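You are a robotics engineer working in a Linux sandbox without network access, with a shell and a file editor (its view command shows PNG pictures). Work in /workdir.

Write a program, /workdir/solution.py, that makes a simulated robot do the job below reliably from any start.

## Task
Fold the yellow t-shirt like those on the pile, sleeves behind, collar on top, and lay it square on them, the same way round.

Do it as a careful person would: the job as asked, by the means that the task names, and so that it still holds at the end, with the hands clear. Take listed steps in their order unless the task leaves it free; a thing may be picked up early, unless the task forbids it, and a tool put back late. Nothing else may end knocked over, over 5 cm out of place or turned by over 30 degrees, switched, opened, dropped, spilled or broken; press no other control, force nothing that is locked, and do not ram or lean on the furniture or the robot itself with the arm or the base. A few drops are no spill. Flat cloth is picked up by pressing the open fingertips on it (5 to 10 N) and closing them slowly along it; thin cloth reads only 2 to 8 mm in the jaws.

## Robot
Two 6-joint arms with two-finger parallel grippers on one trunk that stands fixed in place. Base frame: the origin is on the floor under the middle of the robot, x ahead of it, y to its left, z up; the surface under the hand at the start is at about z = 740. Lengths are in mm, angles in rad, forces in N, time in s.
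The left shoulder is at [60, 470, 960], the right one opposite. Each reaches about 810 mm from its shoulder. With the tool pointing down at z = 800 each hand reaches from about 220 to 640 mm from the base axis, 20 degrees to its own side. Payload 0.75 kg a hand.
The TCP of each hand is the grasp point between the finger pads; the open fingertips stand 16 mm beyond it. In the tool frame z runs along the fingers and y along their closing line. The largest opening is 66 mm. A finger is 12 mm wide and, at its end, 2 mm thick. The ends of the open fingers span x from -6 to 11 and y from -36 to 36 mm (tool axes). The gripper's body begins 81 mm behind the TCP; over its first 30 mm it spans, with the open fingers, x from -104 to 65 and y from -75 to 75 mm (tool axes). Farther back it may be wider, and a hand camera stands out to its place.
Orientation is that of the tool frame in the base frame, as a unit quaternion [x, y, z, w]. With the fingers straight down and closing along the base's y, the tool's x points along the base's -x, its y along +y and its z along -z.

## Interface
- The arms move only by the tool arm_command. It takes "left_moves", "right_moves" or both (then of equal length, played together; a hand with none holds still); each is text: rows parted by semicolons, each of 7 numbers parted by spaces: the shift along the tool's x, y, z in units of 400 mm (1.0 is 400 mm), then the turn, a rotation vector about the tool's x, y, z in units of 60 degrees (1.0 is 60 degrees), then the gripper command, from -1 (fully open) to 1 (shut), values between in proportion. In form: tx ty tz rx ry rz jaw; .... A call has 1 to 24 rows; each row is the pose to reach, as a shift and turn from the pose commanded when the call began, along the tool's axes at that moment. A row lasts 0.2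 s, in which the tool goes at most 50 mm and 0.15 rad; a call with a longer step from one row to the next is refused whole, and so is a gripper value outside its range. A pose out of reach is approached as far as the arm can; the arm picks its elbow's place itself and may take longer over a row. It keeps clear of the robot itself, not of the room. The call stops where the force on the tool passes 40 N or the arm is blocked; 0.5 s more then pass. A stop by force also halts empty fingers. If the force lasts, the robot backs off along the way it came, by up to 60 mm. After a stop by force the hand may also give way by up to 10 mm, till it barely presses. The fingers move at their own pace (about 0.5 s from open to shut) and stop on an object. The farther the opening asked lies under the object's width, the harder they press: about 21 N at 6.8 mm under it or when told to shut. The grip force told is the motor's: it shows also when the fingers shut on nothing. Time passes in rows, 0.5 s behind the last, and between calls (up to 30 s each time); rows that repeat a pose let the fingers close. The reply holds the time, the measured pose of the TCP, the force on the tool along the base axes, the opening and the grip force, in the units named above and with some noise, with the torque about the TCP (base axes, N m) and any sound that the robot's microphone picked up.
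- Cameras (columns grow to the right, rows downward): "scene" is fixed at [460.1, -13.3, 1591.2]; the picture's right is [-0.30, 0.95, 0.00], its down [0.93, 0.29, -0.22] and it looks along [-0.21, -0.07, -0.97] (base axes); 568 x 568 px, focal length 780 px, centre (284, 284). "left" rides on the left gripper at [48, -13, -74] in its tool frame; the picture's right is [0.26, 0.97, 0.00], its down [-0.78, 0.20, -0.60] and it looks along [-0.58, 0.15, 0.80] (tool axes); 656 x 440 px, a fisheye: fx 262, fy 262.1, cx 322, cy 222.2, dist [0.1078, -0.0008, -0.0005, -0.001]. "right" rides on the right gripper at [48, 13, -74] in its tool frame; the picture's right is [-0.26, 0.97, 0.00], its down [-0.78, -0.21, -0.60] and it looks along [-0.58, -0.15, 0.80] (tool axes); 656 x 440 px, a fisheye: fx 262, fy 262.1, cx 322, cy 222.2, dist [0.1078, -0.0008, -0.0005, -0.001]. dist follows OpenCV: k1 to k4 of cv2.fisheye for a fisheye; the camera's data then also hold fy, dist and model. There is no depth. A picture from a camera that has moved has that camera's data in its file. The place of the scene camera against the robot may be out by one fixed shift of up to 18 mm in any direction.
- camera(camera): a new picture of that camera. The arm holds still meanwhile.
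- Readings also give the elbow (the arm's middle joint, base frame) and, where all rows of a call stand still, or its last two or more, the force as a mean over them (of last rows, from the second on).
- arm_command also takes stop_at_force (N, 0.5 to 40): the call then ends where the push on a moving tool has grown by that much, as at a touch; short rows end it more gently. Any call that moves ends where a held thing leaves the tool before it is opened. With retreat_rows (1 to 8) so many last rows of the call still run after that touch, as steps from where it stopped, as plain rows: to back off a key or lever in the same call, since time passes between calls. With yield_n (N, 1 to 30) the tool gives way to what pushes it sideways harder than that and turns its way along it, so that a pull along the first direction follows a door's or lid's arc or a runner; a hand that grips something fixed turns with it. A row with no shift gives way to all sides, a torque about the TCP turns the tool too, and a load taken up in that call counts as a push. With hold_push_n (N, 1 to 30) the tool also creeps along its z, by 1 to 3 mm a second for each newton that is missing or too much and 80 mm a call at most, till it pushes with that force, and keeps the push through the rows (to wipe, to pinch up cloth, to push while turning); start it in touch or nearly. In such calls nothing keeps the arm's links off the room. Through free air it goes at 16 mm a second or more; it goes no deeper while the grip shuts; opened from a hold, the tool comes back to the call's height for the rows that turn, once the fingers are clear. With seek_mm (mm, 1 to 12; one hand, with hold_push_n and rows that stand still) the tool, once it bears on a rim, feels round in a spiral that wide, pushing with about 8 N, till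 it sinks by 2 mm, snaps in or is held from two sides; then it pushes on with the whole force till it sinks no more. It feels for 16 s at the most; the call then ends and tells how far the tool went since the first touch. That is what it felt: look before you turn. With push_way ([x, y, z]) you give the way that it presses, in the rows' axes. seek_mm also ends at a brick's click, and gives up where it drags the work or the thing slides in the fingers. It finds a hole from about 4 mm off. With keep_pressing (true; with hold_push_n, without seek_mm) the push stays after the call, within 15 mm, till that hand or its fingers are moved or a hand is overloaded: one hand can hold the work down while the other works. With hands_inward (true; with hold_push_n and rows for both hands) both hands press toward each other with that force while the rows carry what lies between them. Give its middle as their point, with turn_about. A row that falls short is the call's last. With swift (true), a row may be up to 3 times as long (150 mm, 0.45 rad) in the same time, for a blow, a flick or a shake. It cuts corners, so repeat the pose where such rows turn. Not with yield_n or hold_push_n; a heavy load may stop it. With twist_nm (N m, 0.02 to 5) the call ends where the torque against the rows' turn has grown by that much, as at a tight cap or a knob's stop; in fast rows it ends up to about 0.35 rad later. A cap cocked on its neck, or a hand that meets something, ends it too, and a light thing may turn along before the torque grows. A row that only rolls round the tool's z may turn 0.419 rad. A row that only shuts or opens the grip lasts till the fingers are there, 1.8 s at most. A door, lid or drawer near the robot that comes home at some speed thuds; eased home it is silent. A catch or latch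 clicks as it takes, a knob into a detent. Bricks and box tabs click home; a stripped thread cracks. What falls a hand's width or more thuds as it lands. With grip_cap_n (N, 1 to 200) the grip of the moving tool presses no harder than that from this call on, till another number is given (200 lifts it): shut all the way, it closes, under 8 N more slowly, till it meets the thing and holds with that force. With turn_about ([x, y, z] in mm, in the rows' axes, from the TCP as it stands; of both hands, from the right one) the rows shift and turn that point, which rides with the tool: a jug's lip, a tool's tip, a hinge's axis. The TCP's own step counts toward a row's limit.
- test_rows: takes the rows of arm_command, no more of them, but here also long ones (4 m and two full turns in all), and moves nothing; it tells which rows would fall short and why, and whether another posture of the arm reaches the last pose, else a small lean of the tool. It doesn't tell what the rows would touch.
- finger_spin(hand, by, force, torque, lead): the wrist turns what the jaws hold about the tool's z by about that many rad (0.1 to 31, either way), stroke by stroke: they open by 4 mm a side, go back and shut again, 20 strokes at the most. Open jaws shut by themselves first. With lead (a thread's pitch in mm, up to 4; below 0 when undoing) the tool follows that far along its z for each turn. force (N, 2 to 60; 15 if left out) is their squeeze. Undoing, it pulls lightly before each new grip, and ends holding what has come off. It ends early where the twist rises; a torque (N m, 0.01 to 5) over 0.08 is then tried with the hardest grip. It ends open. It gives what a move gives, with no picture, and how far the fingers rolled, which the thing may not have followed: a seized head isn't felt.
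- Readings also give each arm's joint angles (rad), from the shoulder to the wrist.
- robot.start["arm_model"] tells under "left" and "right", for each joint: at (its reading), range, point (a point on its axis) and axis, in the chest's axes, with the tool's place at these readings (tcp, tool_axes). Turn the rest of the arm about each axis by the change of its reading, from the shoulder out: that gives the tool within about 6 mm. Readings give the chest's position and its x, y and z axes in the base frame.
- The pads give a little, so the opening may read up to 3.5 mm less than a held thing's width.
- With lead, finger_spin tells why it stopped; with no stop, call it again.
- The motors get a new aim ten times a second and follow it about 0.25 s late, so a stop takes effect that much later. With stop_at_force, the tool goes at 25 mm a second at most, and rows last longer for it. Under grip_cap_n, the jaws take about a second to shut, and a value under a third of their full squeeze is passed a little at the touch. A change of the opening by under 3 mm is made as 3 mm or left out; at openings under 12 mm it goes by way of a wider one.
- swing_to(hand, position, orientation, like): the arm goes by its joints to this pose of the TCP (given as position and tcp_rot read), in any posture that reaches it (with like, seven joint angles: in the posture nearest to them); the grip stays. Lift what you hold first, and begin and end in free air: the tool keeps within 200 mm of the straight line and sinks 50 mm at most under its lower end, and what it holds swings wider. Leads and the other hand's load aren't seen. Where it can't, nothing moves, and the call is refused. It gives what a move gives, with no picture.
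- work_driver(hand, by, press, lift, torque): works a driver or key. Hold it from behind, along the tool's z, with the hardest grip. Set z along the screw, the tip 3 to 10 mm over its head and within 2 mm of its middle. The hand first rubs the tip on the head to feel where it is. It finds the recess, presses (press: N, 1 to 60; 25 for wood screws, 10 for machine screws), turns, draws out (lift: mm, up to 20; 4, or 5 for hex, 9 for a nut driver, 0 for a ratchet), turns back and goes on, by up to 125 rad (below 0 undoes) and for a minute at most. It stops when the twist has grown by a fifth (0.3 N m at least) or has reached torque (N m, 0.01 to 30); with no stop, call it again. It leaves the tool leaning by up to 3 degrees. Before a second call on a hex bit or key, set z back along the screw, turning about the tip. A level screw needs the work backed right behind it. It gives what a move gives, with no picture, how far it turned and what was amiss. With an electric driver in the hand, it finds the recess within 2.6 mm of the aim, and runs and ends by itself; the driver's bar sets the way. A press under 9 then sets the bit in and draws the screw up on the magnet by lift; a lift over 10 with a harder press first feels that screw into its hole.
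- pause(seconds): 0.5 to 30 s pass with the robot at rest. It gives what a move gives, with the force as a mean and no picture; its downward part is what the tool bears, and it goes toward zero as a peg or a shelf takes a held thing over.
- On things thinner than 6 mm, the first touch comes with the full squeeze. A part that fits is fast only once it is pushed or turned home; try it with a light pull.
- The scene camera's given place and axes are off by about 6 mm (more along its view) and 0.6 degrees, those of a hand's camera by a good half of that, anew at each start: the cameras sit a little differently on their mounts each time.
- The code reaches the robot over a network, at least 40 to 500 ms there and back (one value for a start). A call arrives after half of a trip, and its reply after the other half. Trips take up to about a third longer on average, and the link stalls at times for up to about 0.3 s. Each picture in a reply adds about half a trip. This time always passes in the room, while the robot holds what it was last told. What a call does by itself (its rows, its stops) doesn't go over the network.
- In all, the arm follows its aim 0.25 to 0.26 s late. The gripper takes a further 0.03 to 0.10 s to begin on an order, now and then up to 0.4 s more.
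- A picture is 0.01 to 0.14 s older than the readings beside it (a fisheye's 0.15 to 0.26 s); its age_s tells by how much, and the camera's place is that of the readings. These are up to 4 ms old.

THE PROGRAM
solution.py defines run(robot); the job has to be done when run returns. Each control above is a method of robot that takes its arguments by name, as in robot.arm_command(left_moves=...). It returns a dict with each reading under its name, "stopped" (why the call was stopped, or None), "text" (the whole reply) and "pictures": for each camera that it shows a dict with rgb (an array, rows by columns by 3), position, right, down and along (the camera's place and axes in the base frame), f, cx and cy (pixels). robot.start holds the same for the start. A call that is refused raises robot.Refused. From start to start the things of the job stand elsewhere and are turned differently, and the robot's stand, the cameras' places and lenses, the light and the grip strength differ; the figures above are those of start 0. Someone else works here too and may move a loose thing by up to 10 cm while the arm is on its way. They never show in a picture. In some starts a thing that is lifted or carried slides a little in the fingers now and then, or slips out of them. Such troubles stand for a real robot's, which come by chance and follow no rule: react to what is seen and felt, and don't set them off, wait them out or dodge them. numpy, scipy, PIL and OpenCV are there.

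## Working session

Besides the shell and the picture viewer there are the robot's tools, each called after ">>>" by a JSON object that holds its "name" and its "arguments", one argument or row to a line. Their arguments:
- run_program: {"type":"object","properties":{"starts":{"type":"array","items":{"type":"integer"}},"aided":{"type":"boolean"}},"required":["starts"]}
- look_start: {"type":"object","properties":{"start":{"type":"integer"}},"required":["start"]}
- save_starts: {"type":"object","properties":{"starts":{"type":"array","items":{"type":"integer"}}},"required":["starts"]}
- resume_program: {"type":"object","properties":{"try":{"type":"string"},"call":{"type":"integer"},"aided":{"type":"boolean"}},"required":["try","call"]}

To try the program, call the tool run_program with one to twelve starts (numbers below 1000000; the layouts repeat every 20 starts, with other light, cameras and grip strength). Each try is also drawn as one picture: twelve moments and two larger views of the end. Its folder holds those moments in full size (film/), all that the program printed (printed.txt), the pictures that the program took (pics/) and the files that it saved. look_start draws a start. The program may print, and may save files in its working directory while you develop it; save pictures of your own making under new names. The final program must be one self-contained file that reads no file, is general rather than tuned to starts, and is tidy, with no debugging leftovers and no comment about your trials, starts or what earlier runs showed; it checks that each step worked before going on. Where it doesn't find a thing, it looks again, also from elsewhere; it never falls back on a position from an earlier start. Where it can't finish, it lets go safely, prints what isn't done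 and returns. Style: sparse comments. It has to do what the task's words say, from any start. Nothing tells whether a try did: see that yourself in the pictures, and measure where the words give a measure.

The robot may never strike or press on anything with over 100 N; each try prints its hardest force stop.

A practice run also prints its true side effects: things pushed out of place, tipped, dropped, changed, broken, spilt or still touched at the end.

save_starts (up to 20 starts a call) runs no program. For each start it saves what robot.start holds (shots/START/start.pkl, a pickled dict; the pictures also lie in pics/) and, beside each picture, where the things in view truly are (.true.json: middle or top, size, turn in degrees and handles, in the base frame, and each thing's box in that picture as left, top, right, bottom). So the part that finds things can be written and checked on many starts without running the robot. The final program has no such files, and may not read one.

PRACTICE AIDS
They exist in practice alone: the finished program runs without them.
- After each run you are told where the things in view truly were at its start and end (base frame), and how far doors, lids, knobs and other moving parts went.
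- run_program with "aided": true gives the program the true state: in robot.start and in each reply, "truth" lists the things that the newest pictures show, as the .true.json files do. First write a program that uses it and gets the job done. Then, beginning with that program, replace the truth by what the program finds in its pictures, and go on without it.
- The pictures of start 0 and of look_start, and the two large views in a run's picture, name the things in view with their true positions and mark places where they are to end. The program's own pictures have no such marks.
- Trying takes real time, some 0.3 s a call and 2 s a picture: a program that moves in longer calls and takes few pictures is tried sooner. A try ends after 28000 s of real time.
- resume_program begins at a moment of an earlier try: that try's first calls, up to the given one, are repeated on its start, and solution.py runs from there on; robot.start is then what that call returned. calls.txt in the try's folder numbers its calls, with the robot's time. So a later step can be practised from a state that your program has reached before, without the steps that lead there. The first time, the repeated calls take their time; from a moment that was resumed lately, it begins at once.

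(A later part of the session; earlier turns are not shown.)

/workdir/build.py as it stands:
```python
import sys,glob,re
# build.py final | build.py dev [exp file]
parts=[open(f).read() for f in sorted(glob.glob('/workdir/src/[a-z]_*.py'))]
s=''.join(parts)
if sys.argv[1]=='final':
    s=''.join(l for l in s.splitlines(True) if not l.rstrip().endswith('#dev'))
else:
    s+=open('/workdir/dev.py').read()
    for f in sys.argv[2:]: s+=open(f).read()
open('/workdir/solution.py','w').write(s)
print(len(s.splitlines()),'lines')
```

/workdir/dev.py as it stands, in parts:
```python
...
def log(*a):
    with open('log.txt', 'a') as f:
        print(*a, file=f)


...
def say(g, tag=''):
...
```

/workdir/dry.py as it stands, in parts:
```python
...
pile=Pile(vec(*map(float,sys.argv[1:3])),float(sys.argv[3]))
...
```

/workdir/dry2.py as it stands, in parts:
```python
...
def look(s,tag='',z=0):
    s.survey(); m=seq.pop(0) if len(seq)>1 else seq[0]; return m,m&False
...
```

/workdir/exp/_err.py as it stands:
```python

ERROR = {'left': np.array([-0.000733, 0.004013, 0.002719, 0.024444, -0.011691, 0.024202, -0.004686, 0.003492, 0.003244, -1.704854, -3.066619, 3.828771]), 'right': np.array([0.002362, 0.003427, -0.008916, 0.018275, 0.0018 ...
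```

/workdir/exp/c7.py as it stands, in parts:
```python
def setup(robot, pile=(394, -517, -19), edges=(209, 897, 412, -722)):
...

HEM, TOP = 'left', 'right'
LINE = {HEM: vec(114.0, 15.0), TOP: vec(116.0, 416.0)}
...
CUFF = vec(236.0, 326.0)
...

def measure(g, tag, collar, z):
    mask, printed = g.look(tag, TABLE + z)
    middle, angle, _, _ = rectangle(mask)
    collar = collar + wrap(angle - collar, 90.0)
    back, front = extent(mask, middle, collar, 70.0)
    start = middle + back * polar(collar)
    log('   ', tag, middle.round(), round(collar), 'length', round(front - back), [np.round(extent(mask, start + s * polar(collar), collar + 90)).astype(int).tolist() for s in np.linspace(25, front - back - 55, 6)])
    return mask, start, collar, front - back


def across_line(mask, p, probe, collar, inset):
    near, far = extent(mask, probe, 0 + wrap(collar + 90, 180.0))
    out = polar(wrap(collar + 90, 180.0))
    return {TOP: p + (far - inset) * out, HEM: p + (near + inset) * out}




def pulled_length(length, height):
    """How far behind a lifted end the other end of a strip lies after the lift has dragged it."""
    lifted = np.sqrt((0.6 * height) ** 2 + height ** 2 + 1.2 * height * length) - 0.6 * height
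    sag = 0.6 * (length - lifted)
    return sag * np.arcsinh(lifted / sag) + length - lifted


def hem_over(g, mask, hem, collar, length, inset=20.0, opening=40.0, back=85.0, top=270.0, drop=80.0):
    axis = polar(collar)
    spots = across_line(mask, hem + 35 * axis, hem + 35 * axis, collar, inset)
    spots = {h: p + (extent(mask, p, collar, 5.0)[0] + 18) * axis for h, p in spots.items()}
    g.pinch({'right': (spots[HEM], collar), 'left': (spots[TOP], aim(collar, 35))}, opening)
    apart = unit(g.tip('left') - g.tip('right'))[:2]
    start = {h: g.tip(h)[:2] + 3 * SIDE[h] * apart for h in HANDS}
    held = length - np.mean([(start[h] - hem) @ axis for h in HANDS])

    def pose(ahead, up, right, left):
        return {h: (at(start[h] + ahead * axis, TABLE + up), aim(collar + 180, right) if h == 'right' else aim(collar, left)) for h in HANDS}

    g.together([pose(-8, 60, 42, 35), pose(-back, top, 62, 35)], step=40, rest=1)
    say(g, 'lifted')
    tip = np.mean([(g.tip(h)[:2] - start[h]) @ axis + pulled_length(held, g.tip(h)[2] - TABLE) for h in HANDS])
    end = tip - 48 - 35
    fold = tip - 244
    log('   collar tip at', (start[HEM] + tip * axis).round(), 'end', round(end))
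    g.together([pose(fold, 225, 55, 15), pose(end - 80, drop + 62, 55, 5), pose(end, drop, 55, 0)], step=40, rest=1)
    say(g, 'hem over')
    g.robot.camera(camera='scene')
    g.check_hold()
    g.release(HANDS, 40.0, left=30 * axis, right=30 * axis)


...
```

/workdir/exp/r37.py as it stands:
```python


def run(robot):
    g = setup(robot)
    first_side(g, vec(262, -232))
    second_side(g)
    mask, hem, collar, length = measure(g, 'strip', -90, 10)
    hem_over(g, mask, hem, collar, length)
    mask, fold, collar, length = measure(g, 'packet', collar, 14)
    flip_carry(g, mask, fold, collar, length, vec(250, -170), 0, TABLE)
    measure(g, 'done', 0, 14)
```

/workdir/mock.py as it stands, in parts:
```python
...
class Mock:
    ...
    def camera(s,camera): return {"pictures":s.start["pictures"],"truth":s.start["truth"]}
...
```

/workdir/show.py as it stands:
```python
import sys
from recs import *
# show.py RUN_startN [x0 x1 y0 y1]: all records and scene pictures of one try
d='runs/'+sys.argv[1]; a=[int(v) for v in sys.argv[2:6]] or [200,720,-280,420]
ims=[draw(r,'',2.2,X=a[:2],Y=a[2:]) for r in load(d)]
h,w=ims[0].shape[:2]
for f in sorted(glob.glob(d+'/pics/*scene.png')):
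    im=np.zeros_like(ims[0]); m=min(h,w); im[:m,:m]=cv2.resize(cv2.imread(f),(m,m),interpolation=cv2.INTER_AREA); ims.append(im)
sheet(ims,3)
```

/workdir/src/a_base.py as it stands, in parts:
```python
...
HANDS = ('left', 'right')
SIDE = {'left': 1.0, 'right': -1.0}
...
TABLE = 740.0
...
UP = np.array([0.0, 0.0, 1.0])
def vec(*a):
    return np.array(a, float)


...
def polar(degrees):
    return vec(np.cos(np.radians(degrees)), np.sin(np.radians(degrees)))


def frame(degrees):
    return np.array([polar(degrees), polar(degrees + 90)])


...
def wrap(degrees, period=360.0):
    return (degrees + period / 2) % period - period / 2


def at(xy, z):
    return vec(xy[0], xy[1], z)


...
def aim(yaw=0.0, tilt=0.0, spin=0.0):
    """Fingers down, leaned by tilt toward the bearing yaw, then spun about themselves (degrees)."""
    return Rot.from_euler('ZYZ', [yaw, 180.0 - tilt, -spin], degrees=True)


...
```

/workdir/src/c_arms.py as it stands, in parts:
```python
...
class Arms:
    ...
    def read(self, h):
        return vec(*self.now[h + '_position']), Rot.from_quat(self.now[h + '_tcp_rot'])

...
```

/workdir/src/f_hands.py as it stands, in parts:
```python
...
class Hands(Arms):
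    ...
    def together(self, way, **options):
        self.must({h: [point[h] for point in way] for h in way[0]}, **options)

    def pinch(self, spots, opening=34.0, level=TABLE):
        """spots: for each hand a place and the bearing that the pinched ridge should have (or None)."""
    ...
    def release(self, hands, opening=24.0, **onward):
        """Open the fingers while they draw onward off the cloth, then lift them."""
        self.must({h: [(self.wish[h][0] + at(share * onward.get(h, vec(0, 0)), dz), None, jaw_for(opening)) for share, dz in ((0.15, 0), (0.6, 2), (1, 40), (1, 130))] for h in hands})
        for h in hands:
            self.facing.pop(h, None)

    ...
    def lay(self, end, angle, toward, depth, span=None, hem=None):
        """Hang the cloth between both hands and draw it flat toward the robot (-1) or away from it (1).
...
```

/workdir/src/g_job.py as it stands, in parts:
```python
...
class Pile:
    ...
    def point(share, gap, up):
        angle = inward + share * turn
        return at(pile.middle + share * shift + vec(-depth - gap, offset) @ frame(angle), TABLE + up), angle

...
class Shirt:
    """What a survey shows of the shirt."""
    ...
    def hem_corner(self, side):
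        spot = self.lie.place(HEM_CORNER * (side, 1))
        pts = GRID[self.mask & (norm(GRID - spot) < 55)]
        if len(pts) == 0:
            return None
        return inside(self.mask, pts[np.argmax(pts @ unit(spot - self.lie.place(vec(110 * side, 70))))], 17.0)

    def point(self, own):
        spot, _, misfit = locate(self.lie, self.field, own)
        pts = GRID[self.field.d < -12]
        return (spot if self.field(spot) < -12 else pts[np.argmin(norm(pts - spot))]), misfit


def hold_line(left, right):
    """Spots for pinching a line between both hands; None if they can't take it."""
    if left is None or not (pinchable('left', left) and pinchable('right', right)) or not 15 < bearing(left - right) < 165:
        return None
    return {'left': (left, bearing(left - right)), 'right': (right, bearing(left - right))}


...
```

View /workdir/v/m.png

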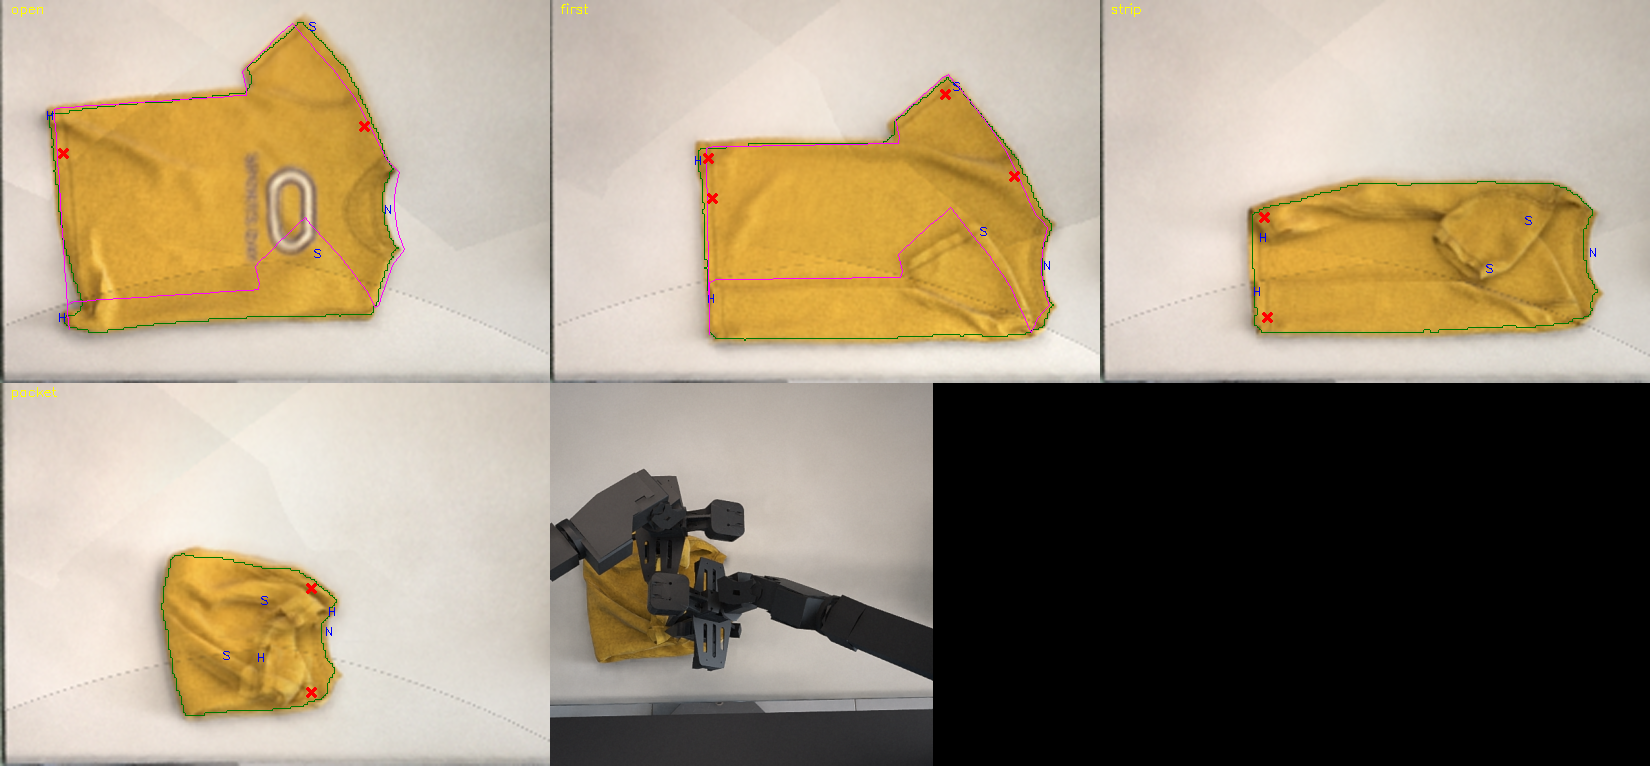

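View /workdir/runs/040_start17/film.png

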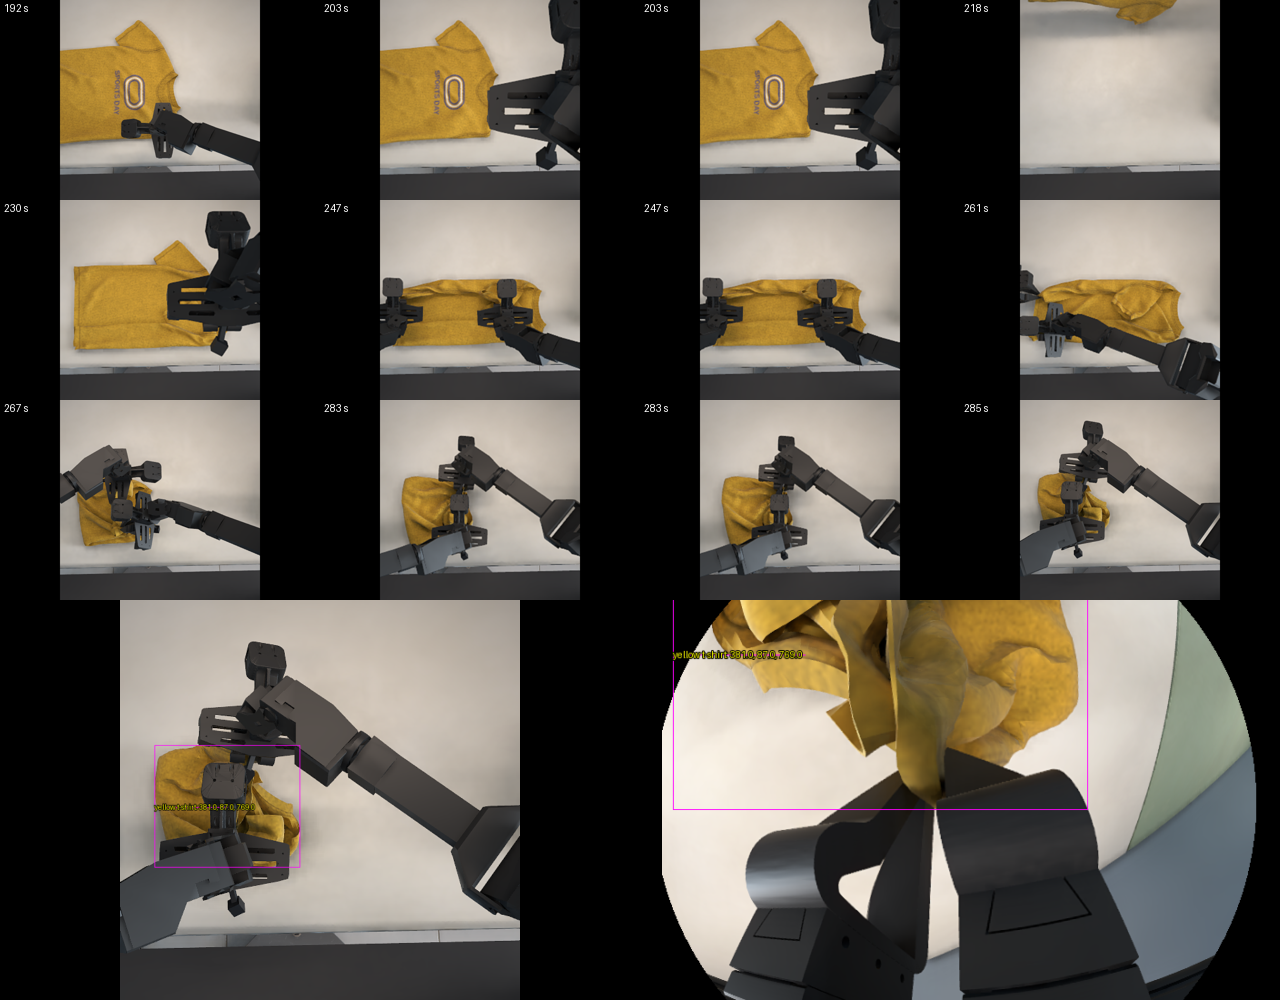

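```bash
cd /workdir && cat runs/040_start17/calls.txt | tail -48 | tr '\n' ';'; ls runs/040_start17/pics | grep png | tr '\n' ' '; grep -v own runs/027_start17/log.txt | cut -c1-200 | tail -14
```

```text
104 190.8 s arm_command;105 191.8 s arm_command;106 193.8 s arm_command;107 195.1 s arm_command;108 196.2 s arm_command;109 199.8 s arm_command;110 200.1 s camera;111 200.5 s camera;112 202.5 s arm_command;113 202.8 s camera;114 203.2 s camera;115 211.0 s arm_command;116 213.2 s arm_command;117 217.8 s arm_command;118 223.4 s arm_command;119 224.8 s arm_command;120 226.7 s arm_command;121 230.3 s arm_command;122 230.6 s camera;123 231.0 s camera;124 232.9 s arm_command;125 233.1 s camera;126 233.5 s camera;127 238.9 s arm_command;128 241.1 s arm_command;129 246.5 s arm_command;130 248.3 s arm_command;131 250.8 s arm_command;132 251.1 s camera;133 251.5 s camera;134 253.4 s arm_command;135 253.6 s camera;136 254.0 s camera;137 258.9 s arm_command;138 261.1 s arm_command;139 263.9 s arm_command;140 266.8 s arm_command;141 267.1 s camera;142 269.0 s arm_command;143 273.0 s arm_command;144 273.2 s camera;145 273.6 s camera;146 275.6 s arm_command;147 275.8 s camera;148 276.2 s camera;149 280.6 s arm_command;150 282.8 s arm_command;151 285.2 s arm_command;138_left.png 139_right.png 142_left.png 143_right.png 153_left.png 154_right.png 156_left.png 157_right.png 164_left.png 165_right.png 167_left.png 168_right.png 174_scene.png 177_left.png 178_right.png 180_left.png 181_right.png [247.0 746s] look 0 strip area 96 | l [ 268  297 1240] d[-2 -3  5] F[ 5 -5 10] w0.0 | r [ 264 -133 1245] d[-6 -3 10] F[ 0 -3 -7] w0.0
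   strip [414. 148.] -81 474 [226. 218. 206. 203. 201.]
[254.6 763s] pinched | l [488 169 741] d[11 -6 24] F[ 3 -1 14] w7.8 | r [354 153 748] d[ 8 12 36] F[-1  0  6] w4.3
[259.2 790s] halved | l [494 171 749] d[ 1 -4 -5] F[11 -9 -4] w6.2 | r [354 162 780] d[ 7  4 26] F[ -4 -16   3] w4.3
[266.4 806s] look 1 packet area 52 | l [ 268  296 1240] d[-2 -4  5] F[ 5 -5 10] w0.0 | r [ 264 -131 1243] d[-6 -1  8] F[-1  0 -4] w0.0
   packet [440.  66.] -90 length 243 [[-117.0, 96.0], [-120.0, 102.0], [-117.0, 120.0], [-132.0, 132.0], [-132.0, 123.0]]
[274.5 828s] pinched | l [544  -4 747] d[  8 -12  30] F[-3  1 12] w7.0 | r [346   5 742] d[12  9 26] F[ 8 10  8] w5.1
[279.9 862s] hang | l [303 143 965] d[ 3 -8  0] F[  6 -12   0] w6.2 | r [296 -53 971] d[-3  6  6] F[ 6 16  2] w5.1
[282.9 881s] laid | l [487 145 769] d[-1 -6 13] F[-12   5   3] w6.2 | r [479 -48 781] d[ 0 12 25] F[-15 -11   0] w4.7
[290.4 902s] look 2 packet area 58 | l [ 268  297 1240] d[-3 -3  5] F[ 5 -4 11] w0.0 | r [ 265 -132 1242] d[-5 -2  7] F[ 0  0 -5] w0.0
   packet [403.  44.] -4 length 285 [[-102.0, 61.0], [-111.0, 121.0], [-120.0, 122.0], [-122.0, 121.0], [-123.0, 114.0]]
```

```bash
cd /workdir
python - <<'E'
s=open('exp/c7.py').read()
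head=s[:s.index("HEM, TOP")]
meas=s[s.index("def measure"):s.index("def across_line")]
pl=s[s.index("def pulled_length"):s.index("def hem_over")]
open('exp/c8.py','w').write(head+meas+pl+'''CUFF = vec(240.0, 330.0)
SEAM = vec(138.0, 403.0)


def open_flat(g):
    shirt = Shirt(*g.look('open'))
    g.pinch(hold_line(shirt.hem_corner(shirt.far), shirt.point(CUFF * (shirt.far, 1))[0]))
    g.lay(vec(250, 5), 76, -1, 470, g.span() + 25)


def halve(g, middle=vec(460, 95), angle=-60.0):
    shirt = Shirt(*g.look('flat'))
    spots = {'left': shirt.point(SEAM * (-shirt.far, 1))[0], 'right': shirt.point(SEAM * (shirt.far, 1))[0]}
    g.pinch({'left': (spots['left'], shirt.collar + 90), 'right': (spots['right'], shirt.collar + 90)})
    span = g.span() + 12
    r = {'left': aim(angle - 90 + 180 * 0), 'right': aim(angle + 90 + 180 * 0)}
    r['left'] = aim(g.facing['left'] + angle - (shirt.collar + 180))
    r['right'] = aim(g.facing['right'] + angle - (shirt.collar + 180))
    log('facing', g.facing, shirt.collar)

    def pose(ahead, up, turn=0.0, centre=middle):
        return {h: (at(centre + vec(ahead, SIDE[h] * span / 2) @ frame(angle + turn), TABLE + up), Rot.from_euler('z', turn, degrees=True) * r[h]) for h in HANDS}

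    full = wrap(shirt.collar + 180 - angle)
    g.together([{h: (g.wish[h][0] + 70 * UP,) for h in HANDS}, pose(0, 300, full, vec(440, 40)), pose(0, 450, full * 0.7, vec(420, 40)), pose(0, 450, full * 0.35, vec(420, 40)), pose(130, 450)], rest=2)
    say(g, 'hang')
    g.robot.camera(camera='scene')
    turn_at = 112 - pulled_length(403, 170)
    g.together([pose(130, 405), pose(20, 290), pose(turn_at, 178)], rest=1)
    say(g, 'turn')
    g.together([pose(-112, 190), pose(-10, 95), pose(45, 40), pose(58, 22)], step=40, rest=1)
    say(g, 'halved')
    g.release(HANDS, 26.0, left=20 * polar(angle), right=20 * polar(angle))
''')
open('exp/r37.py','w').write('''

def run(robot):
    g = setup(robot)
    open_flat(g)
    halve(g)
    measure(g, 'half', -60, 8)
''')
E
python - <<'E'
import sys; sys.path.insert(0,'/workdir')
E
cat dry.py | head -50; cat mock.py 2>/dev/null | head -80
```

```text
import mock,glob,os,sys,pickle,numpy as np,cv2
os.makedirs('/tmp/mock',exist_ok=True); os.chdir('/tmp/mock'); os.system('rm -f log.txt rec*')
ns={}; exec(compile(open('/workdir/solution.py').read(),'solution.py','exec'),ns); globals().update({k:v for k,v in ns.items() if k[0]!='_'})
ns['calibrate']=lambda v:({h:np.zeros(12) for h in ('left','right')},np.array([212.,847,610,-618]),np.zeros(3))
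ns['record']=lambda *a,**k:None
ns['Arms'].view=lambda s,h:None
rec=lambda d,i:pickle.load(open(f'/workdir/runs/{d}/rec{i:03d}.pkl','rb'))['mask']
def rect(c,a,l,w): return (np.abs((GRID-c)@frame(a).T)<(l/2,w/2)).all(-1)
def lie_mask(a,b,pa,pb,up):
    # fold through own points a,b lying at table points pa,pb (cloth to the left of pa->pb)
    best=None
    for sl in (bearing(b-a),):
        off=-((a-MIDDLE)@polar(sl+90)); l=Lie(sl,off,bearing(pb-pa),0,0); l=Lie(sl,off,bearing(pb-pa),*(pa-l.place(a)))
    m=l.distance(GRID)<0
    return m,(m&(norm(GRID-l.place(vec(0,325)))<45))&up
Z=np.zeros(GRID.shape[:2],bool)
pile=Pile(vec(*map(float,sys.argv[1:3])),float(sys.argv[3]))
seq=[(rec('009_start4',0),Z),(rect(vec(430,330),90,400,130),Z),(rect(vec(430,230),90,500,130),Z),
 lie_mask(vec(154,412),vec(-171,0),vec(650,-140),vec(650,-140)+525*polar(98),False),
 lie_mask(vec(157,14),vec(150,398),vec(282,314),vec(282,-70),False),
 lie_mask(vec(157,14),vec(150,398),vec(282,314),vec(282,-70),True),
 lie_mask(vec(108,416),vec(116,15),vec(635,-90),vec(635,-90)+401*polar(98),True),
 (rect(vec(420,150),100,462,212),Z)]
state={'pile':pile}
def from_above_(views,z,hidden=None):
    if hidden is None:
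        p=state['pile']; m=rect(p.middle,p.angle,228,210); return m,m&(norm(GRID-p.middle+40*polar(p.angle))<50)
    return seq.pop(0) if len(seq)>1 else seq[0]
ns['from_above']=from_above_
pw=ns['push_way']
def push_way_(p,goal):
    w,e=pw(p,goal); f=lambda r:bearing(r.apply((0,1,0)))
    t=wrap(f(w[-3][1])-f(w[2][1])); state['pile']=Pile(w[-3][0][:2]+(p.middle-w[2][0][:2])@frame(t),p.angle+t)
    log('push',w[2][0].round(),w[-3][0].round(),'z',w[2][1].apply(UP).round(2),'turn',round(t)); return w,e
ns['push_way']=push_way_
od=ns['Arms'].order
def order(s,h,tip,r):
    p,q=od(s,h,tip,r); d=norm(p+q.apply(16*UP)-tip)
    if d>6: log('   SHORT',h,tip.round(),round(d))
    return p,q
ns['Arms'].order=order
m=mock.Mock(13); ns['run'](m); print(m.t,m.n)
import pickle,sys,numpy as np,runpy,os,copy,json
from scipy.spatial.transform import Rotation as Rot
class Refused(Exception): pass
class Mock:
    Refused=Refused
    def __init__(s,n=12):
        s.start=pickle.load(open(f'/workdir/shots/{n}/start.pkl','rb'))
        s.start['truth']=json.load(open(f'/workdir/shots/{n}/pics/000_scene.true.json'))['things']
        s.st=dict(s.start); s.t=0; s.n=0
    def arm_command(s,**k):
        s.st=dict(s.st); s.n+=1
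        for h in ('left','right'):
            if h+'_moves' not in k: continue
            rows=np.array([[float(x) for x in r.split()] for r in k[h+'_moves'].split(';')])
            assert len(rows)<=24 and rows.shape[1]==7 and abs(rows[:,6]).max()<=1
            P=np.vstack([np.zeros(3),rows[:,:3]*400]); R=Rot.from_rotvec(np.vstack([np.zeros(3),rows[:,3:6]*np.pi/3]))
            m=3 if k.get('swift') else 1
            assert np.linalg.norm(np.diff(P,axis=0),axis=1).max()<=50*m and (R[:-1].inv()*R[1:]).magnitude().max()<=0.15*m,'step'
            r0=Rot.from_quat(s.st[h+'_tcp_rot'])
            s.st[h+'_position']=list(np.array(s.st[h+'_position'])+r0.apply(P[-1])); s.st[h+'_tcp_rot']=list((r0*R[-1]).as_quat())
            s.st[h+'_grip_width']=max(4.0,33*(1-rows[-1,6]))
        s.t+=len(rows)*0.2+0.6; s.st['clock']=s.t; s.st['stopped']='x' if k.get('stop_at_force') else None
        return s.st
    def camera(s,camera): return {"pictures":s.start["pictures"],"truth":s.start["truth"]}
    def pause(s,seconds): s.t+=seconds; return s.st
if __name__=='__main__':
    os.makedirs('/tmp/mock',exist_ok=True); os.chdir('/tmp/mock')
    if os.path.exists('log.txt'): os.remove('log.txt')
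    m=Mock(int(sys.argv[1]) if len(sys.argv)>1 else 12); runpy.run_path('/workdir/solution.py')['run'](m); print('ok',m.t,m.n)
```

```bash
cd /workdir && python - <<'E'
s=open('exp/c8.py').read()
s=s.replace('''    r = {'left': aim(angle - 90 + 180 * 0), 'right': aim(angle + 90 + 180 * 0)}
    r['left'] = aim(g.facing['left'] + angle - (shirt.collar + 180))
    r['right'] = aim(g.facing['right'] + angle - (shirt.collar + 180))
''','''    r = {'left': aim(angle - 90), 'right': aim(-110)}
''').replace("Rot.from_euler('z', turn, degrees=True) * r[h])","Rot.from_euler('z', turn * (1 if h == 'left' else 0.8), degrees=True) * r[h])")
open('exp/c8.py','w').write(s)
E
python build.py dev exp/_err.py exp/c8.py exp/r37.py
```

```text
1176 lines
```

>>> {"name": "resume_program", "arguments": {
  "try": "026_start17",
  "call": 106,
  "aided": true
}}

```text
start 17: the program crashed; ended at 203 s after 8 calls; force stops 0; side effects: none; picture: runs/041_start17/film.png
truly, at the start (base frame, mm): yellow t-shirt middle [498.0, -98.0, 775.0], its own corners (two of the hem, then the upper outer ends) [[424.0, -66.0, 742.0], [502.0, -76.0, 741.0], [479.0, -197.0, 741.0], [467.0, -9.0, 743.0]], the middle of its top edge [566.0, -180.0, 742.0], 17% lying open; folded yellow t-shirt middle [395.0, -525.0, 771.0], turned -110.0 degrees; folded yellow t-shirt middle [405.0, -523.0, 750.0], turned -112.0 degrees
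truly, at the end (base frame, mm): yellow t-shirt middle [430.0, 96.0, 745.0], its own corners (two of the hem, then the upper outer ends) [[561.0, 351.0, 744.0], [286.0, 334.0, 752.0], [373.0, -14.0, 741.0], [683.0, -7.0, 746.0]], the middle of its top edge [433.0, -110.0, 742.0], 81% lying open
Traceback (most recent call last):
  File "solution.py", line 1174, in run
    open_flat(g)
    ~~~~~~~~~^^^
  File "solution.py", line 1145, in open_flat
    g.pinch(hold_line(shirt.hem_corner(shirt.far), shirt.point(CUFF * (shirt.far, 1))[0]))
    ~~~~~~~^^^^^^^^^^^^^^^^^^^^^^^^^^^^^^^^^^^^^^^^^^^^^^^^^^^^^^^^^^^^^^^^^^^^^^^^^^^^^^^
  File "solution.py", line 600, in pinch
    jaw = {h: jaw_for(opening[h] if isinstance(opening, dict) else opening) for h in spots}
                                                                                     ^^^^^
TypeError: 'NoneType' object is not iterable
```

```bash
cd /workdir && cut -c1-200 runs/041_start17/log.txt | tail -n +5 | grep -v down | tail -42; python show.py 041_start17 150 820 -330 480
```

```text
   lie [ 90. 133. -86. 283.  95.] misfit 0.057 up True collar -86
```

View /workdir/v/m.png

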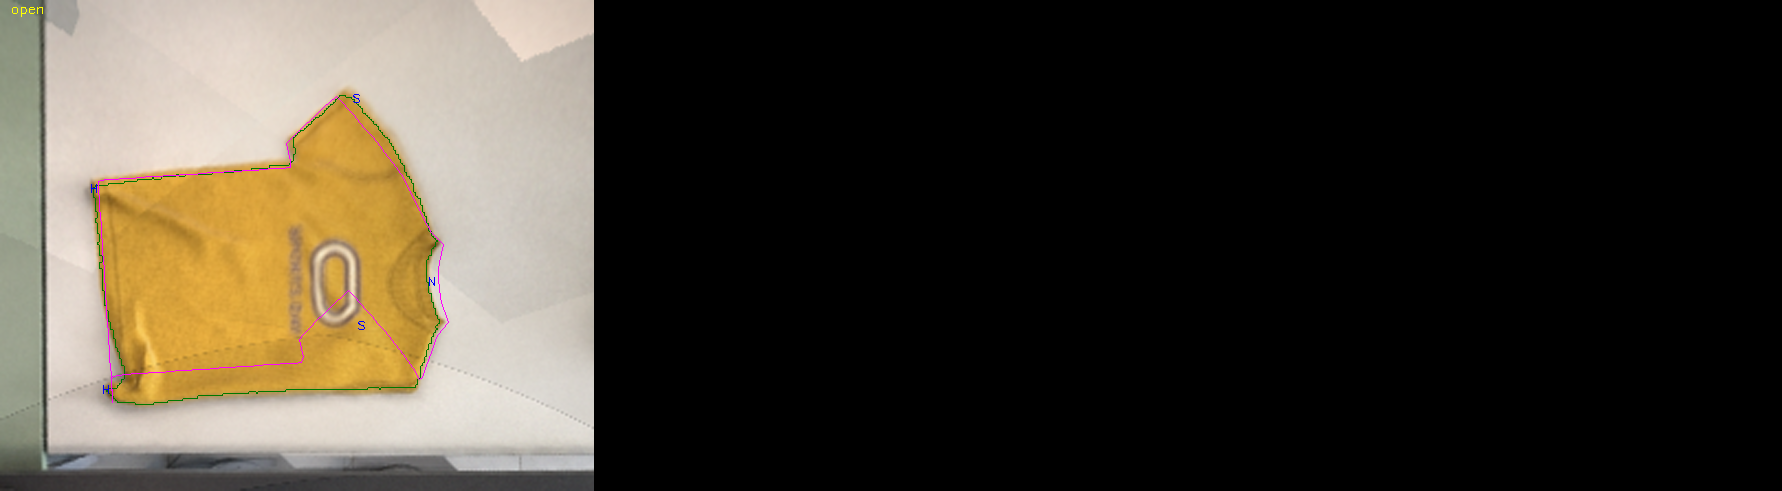

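```bash
cd /workdir && ls && wc -l src/*.py exp/*.py
```

```text
build.py
cal2.py
cmp.py
dev.py
dry.py
dry2.py
ends.py
err.py
exp
mock.py
mock6.py
mockr.py
mont.py
old
pics
recs.py
runs
shots
show.py
solution.py
src
stages.py
start0
t1.py
t2.py
t3.py
t4.py
tools.py
v
  100 src/a_base.py
  144 src/b_cam.py
  128 src/c_arms.py
   65 src/d_map.py
  116 src/e_shape.py
  153 src/f_hands.py
  311 src/g_job.py
    2 exp/_err.py
  152 exp/c3.py
   50 exp/c4.py
  106 exp/c5.py
   53 exp/c6.py
  126 exp/c7.py
   68 exp/c8.py
   20 exp/e2.py
   26 exp/e3.py
   28 exp/e4.py
   10 exp/e5.py
  171 exp/e6.py
   21 exp/p1.py
   12 exp/r.py
   69 exp/r1.py
   35 exp/r2.py
    9 exp/r27.py
   11 exp/r28.py
   19 exp/r3.py
    7 exp/r37.py
    8 exp/r4.py
 2020 total
```

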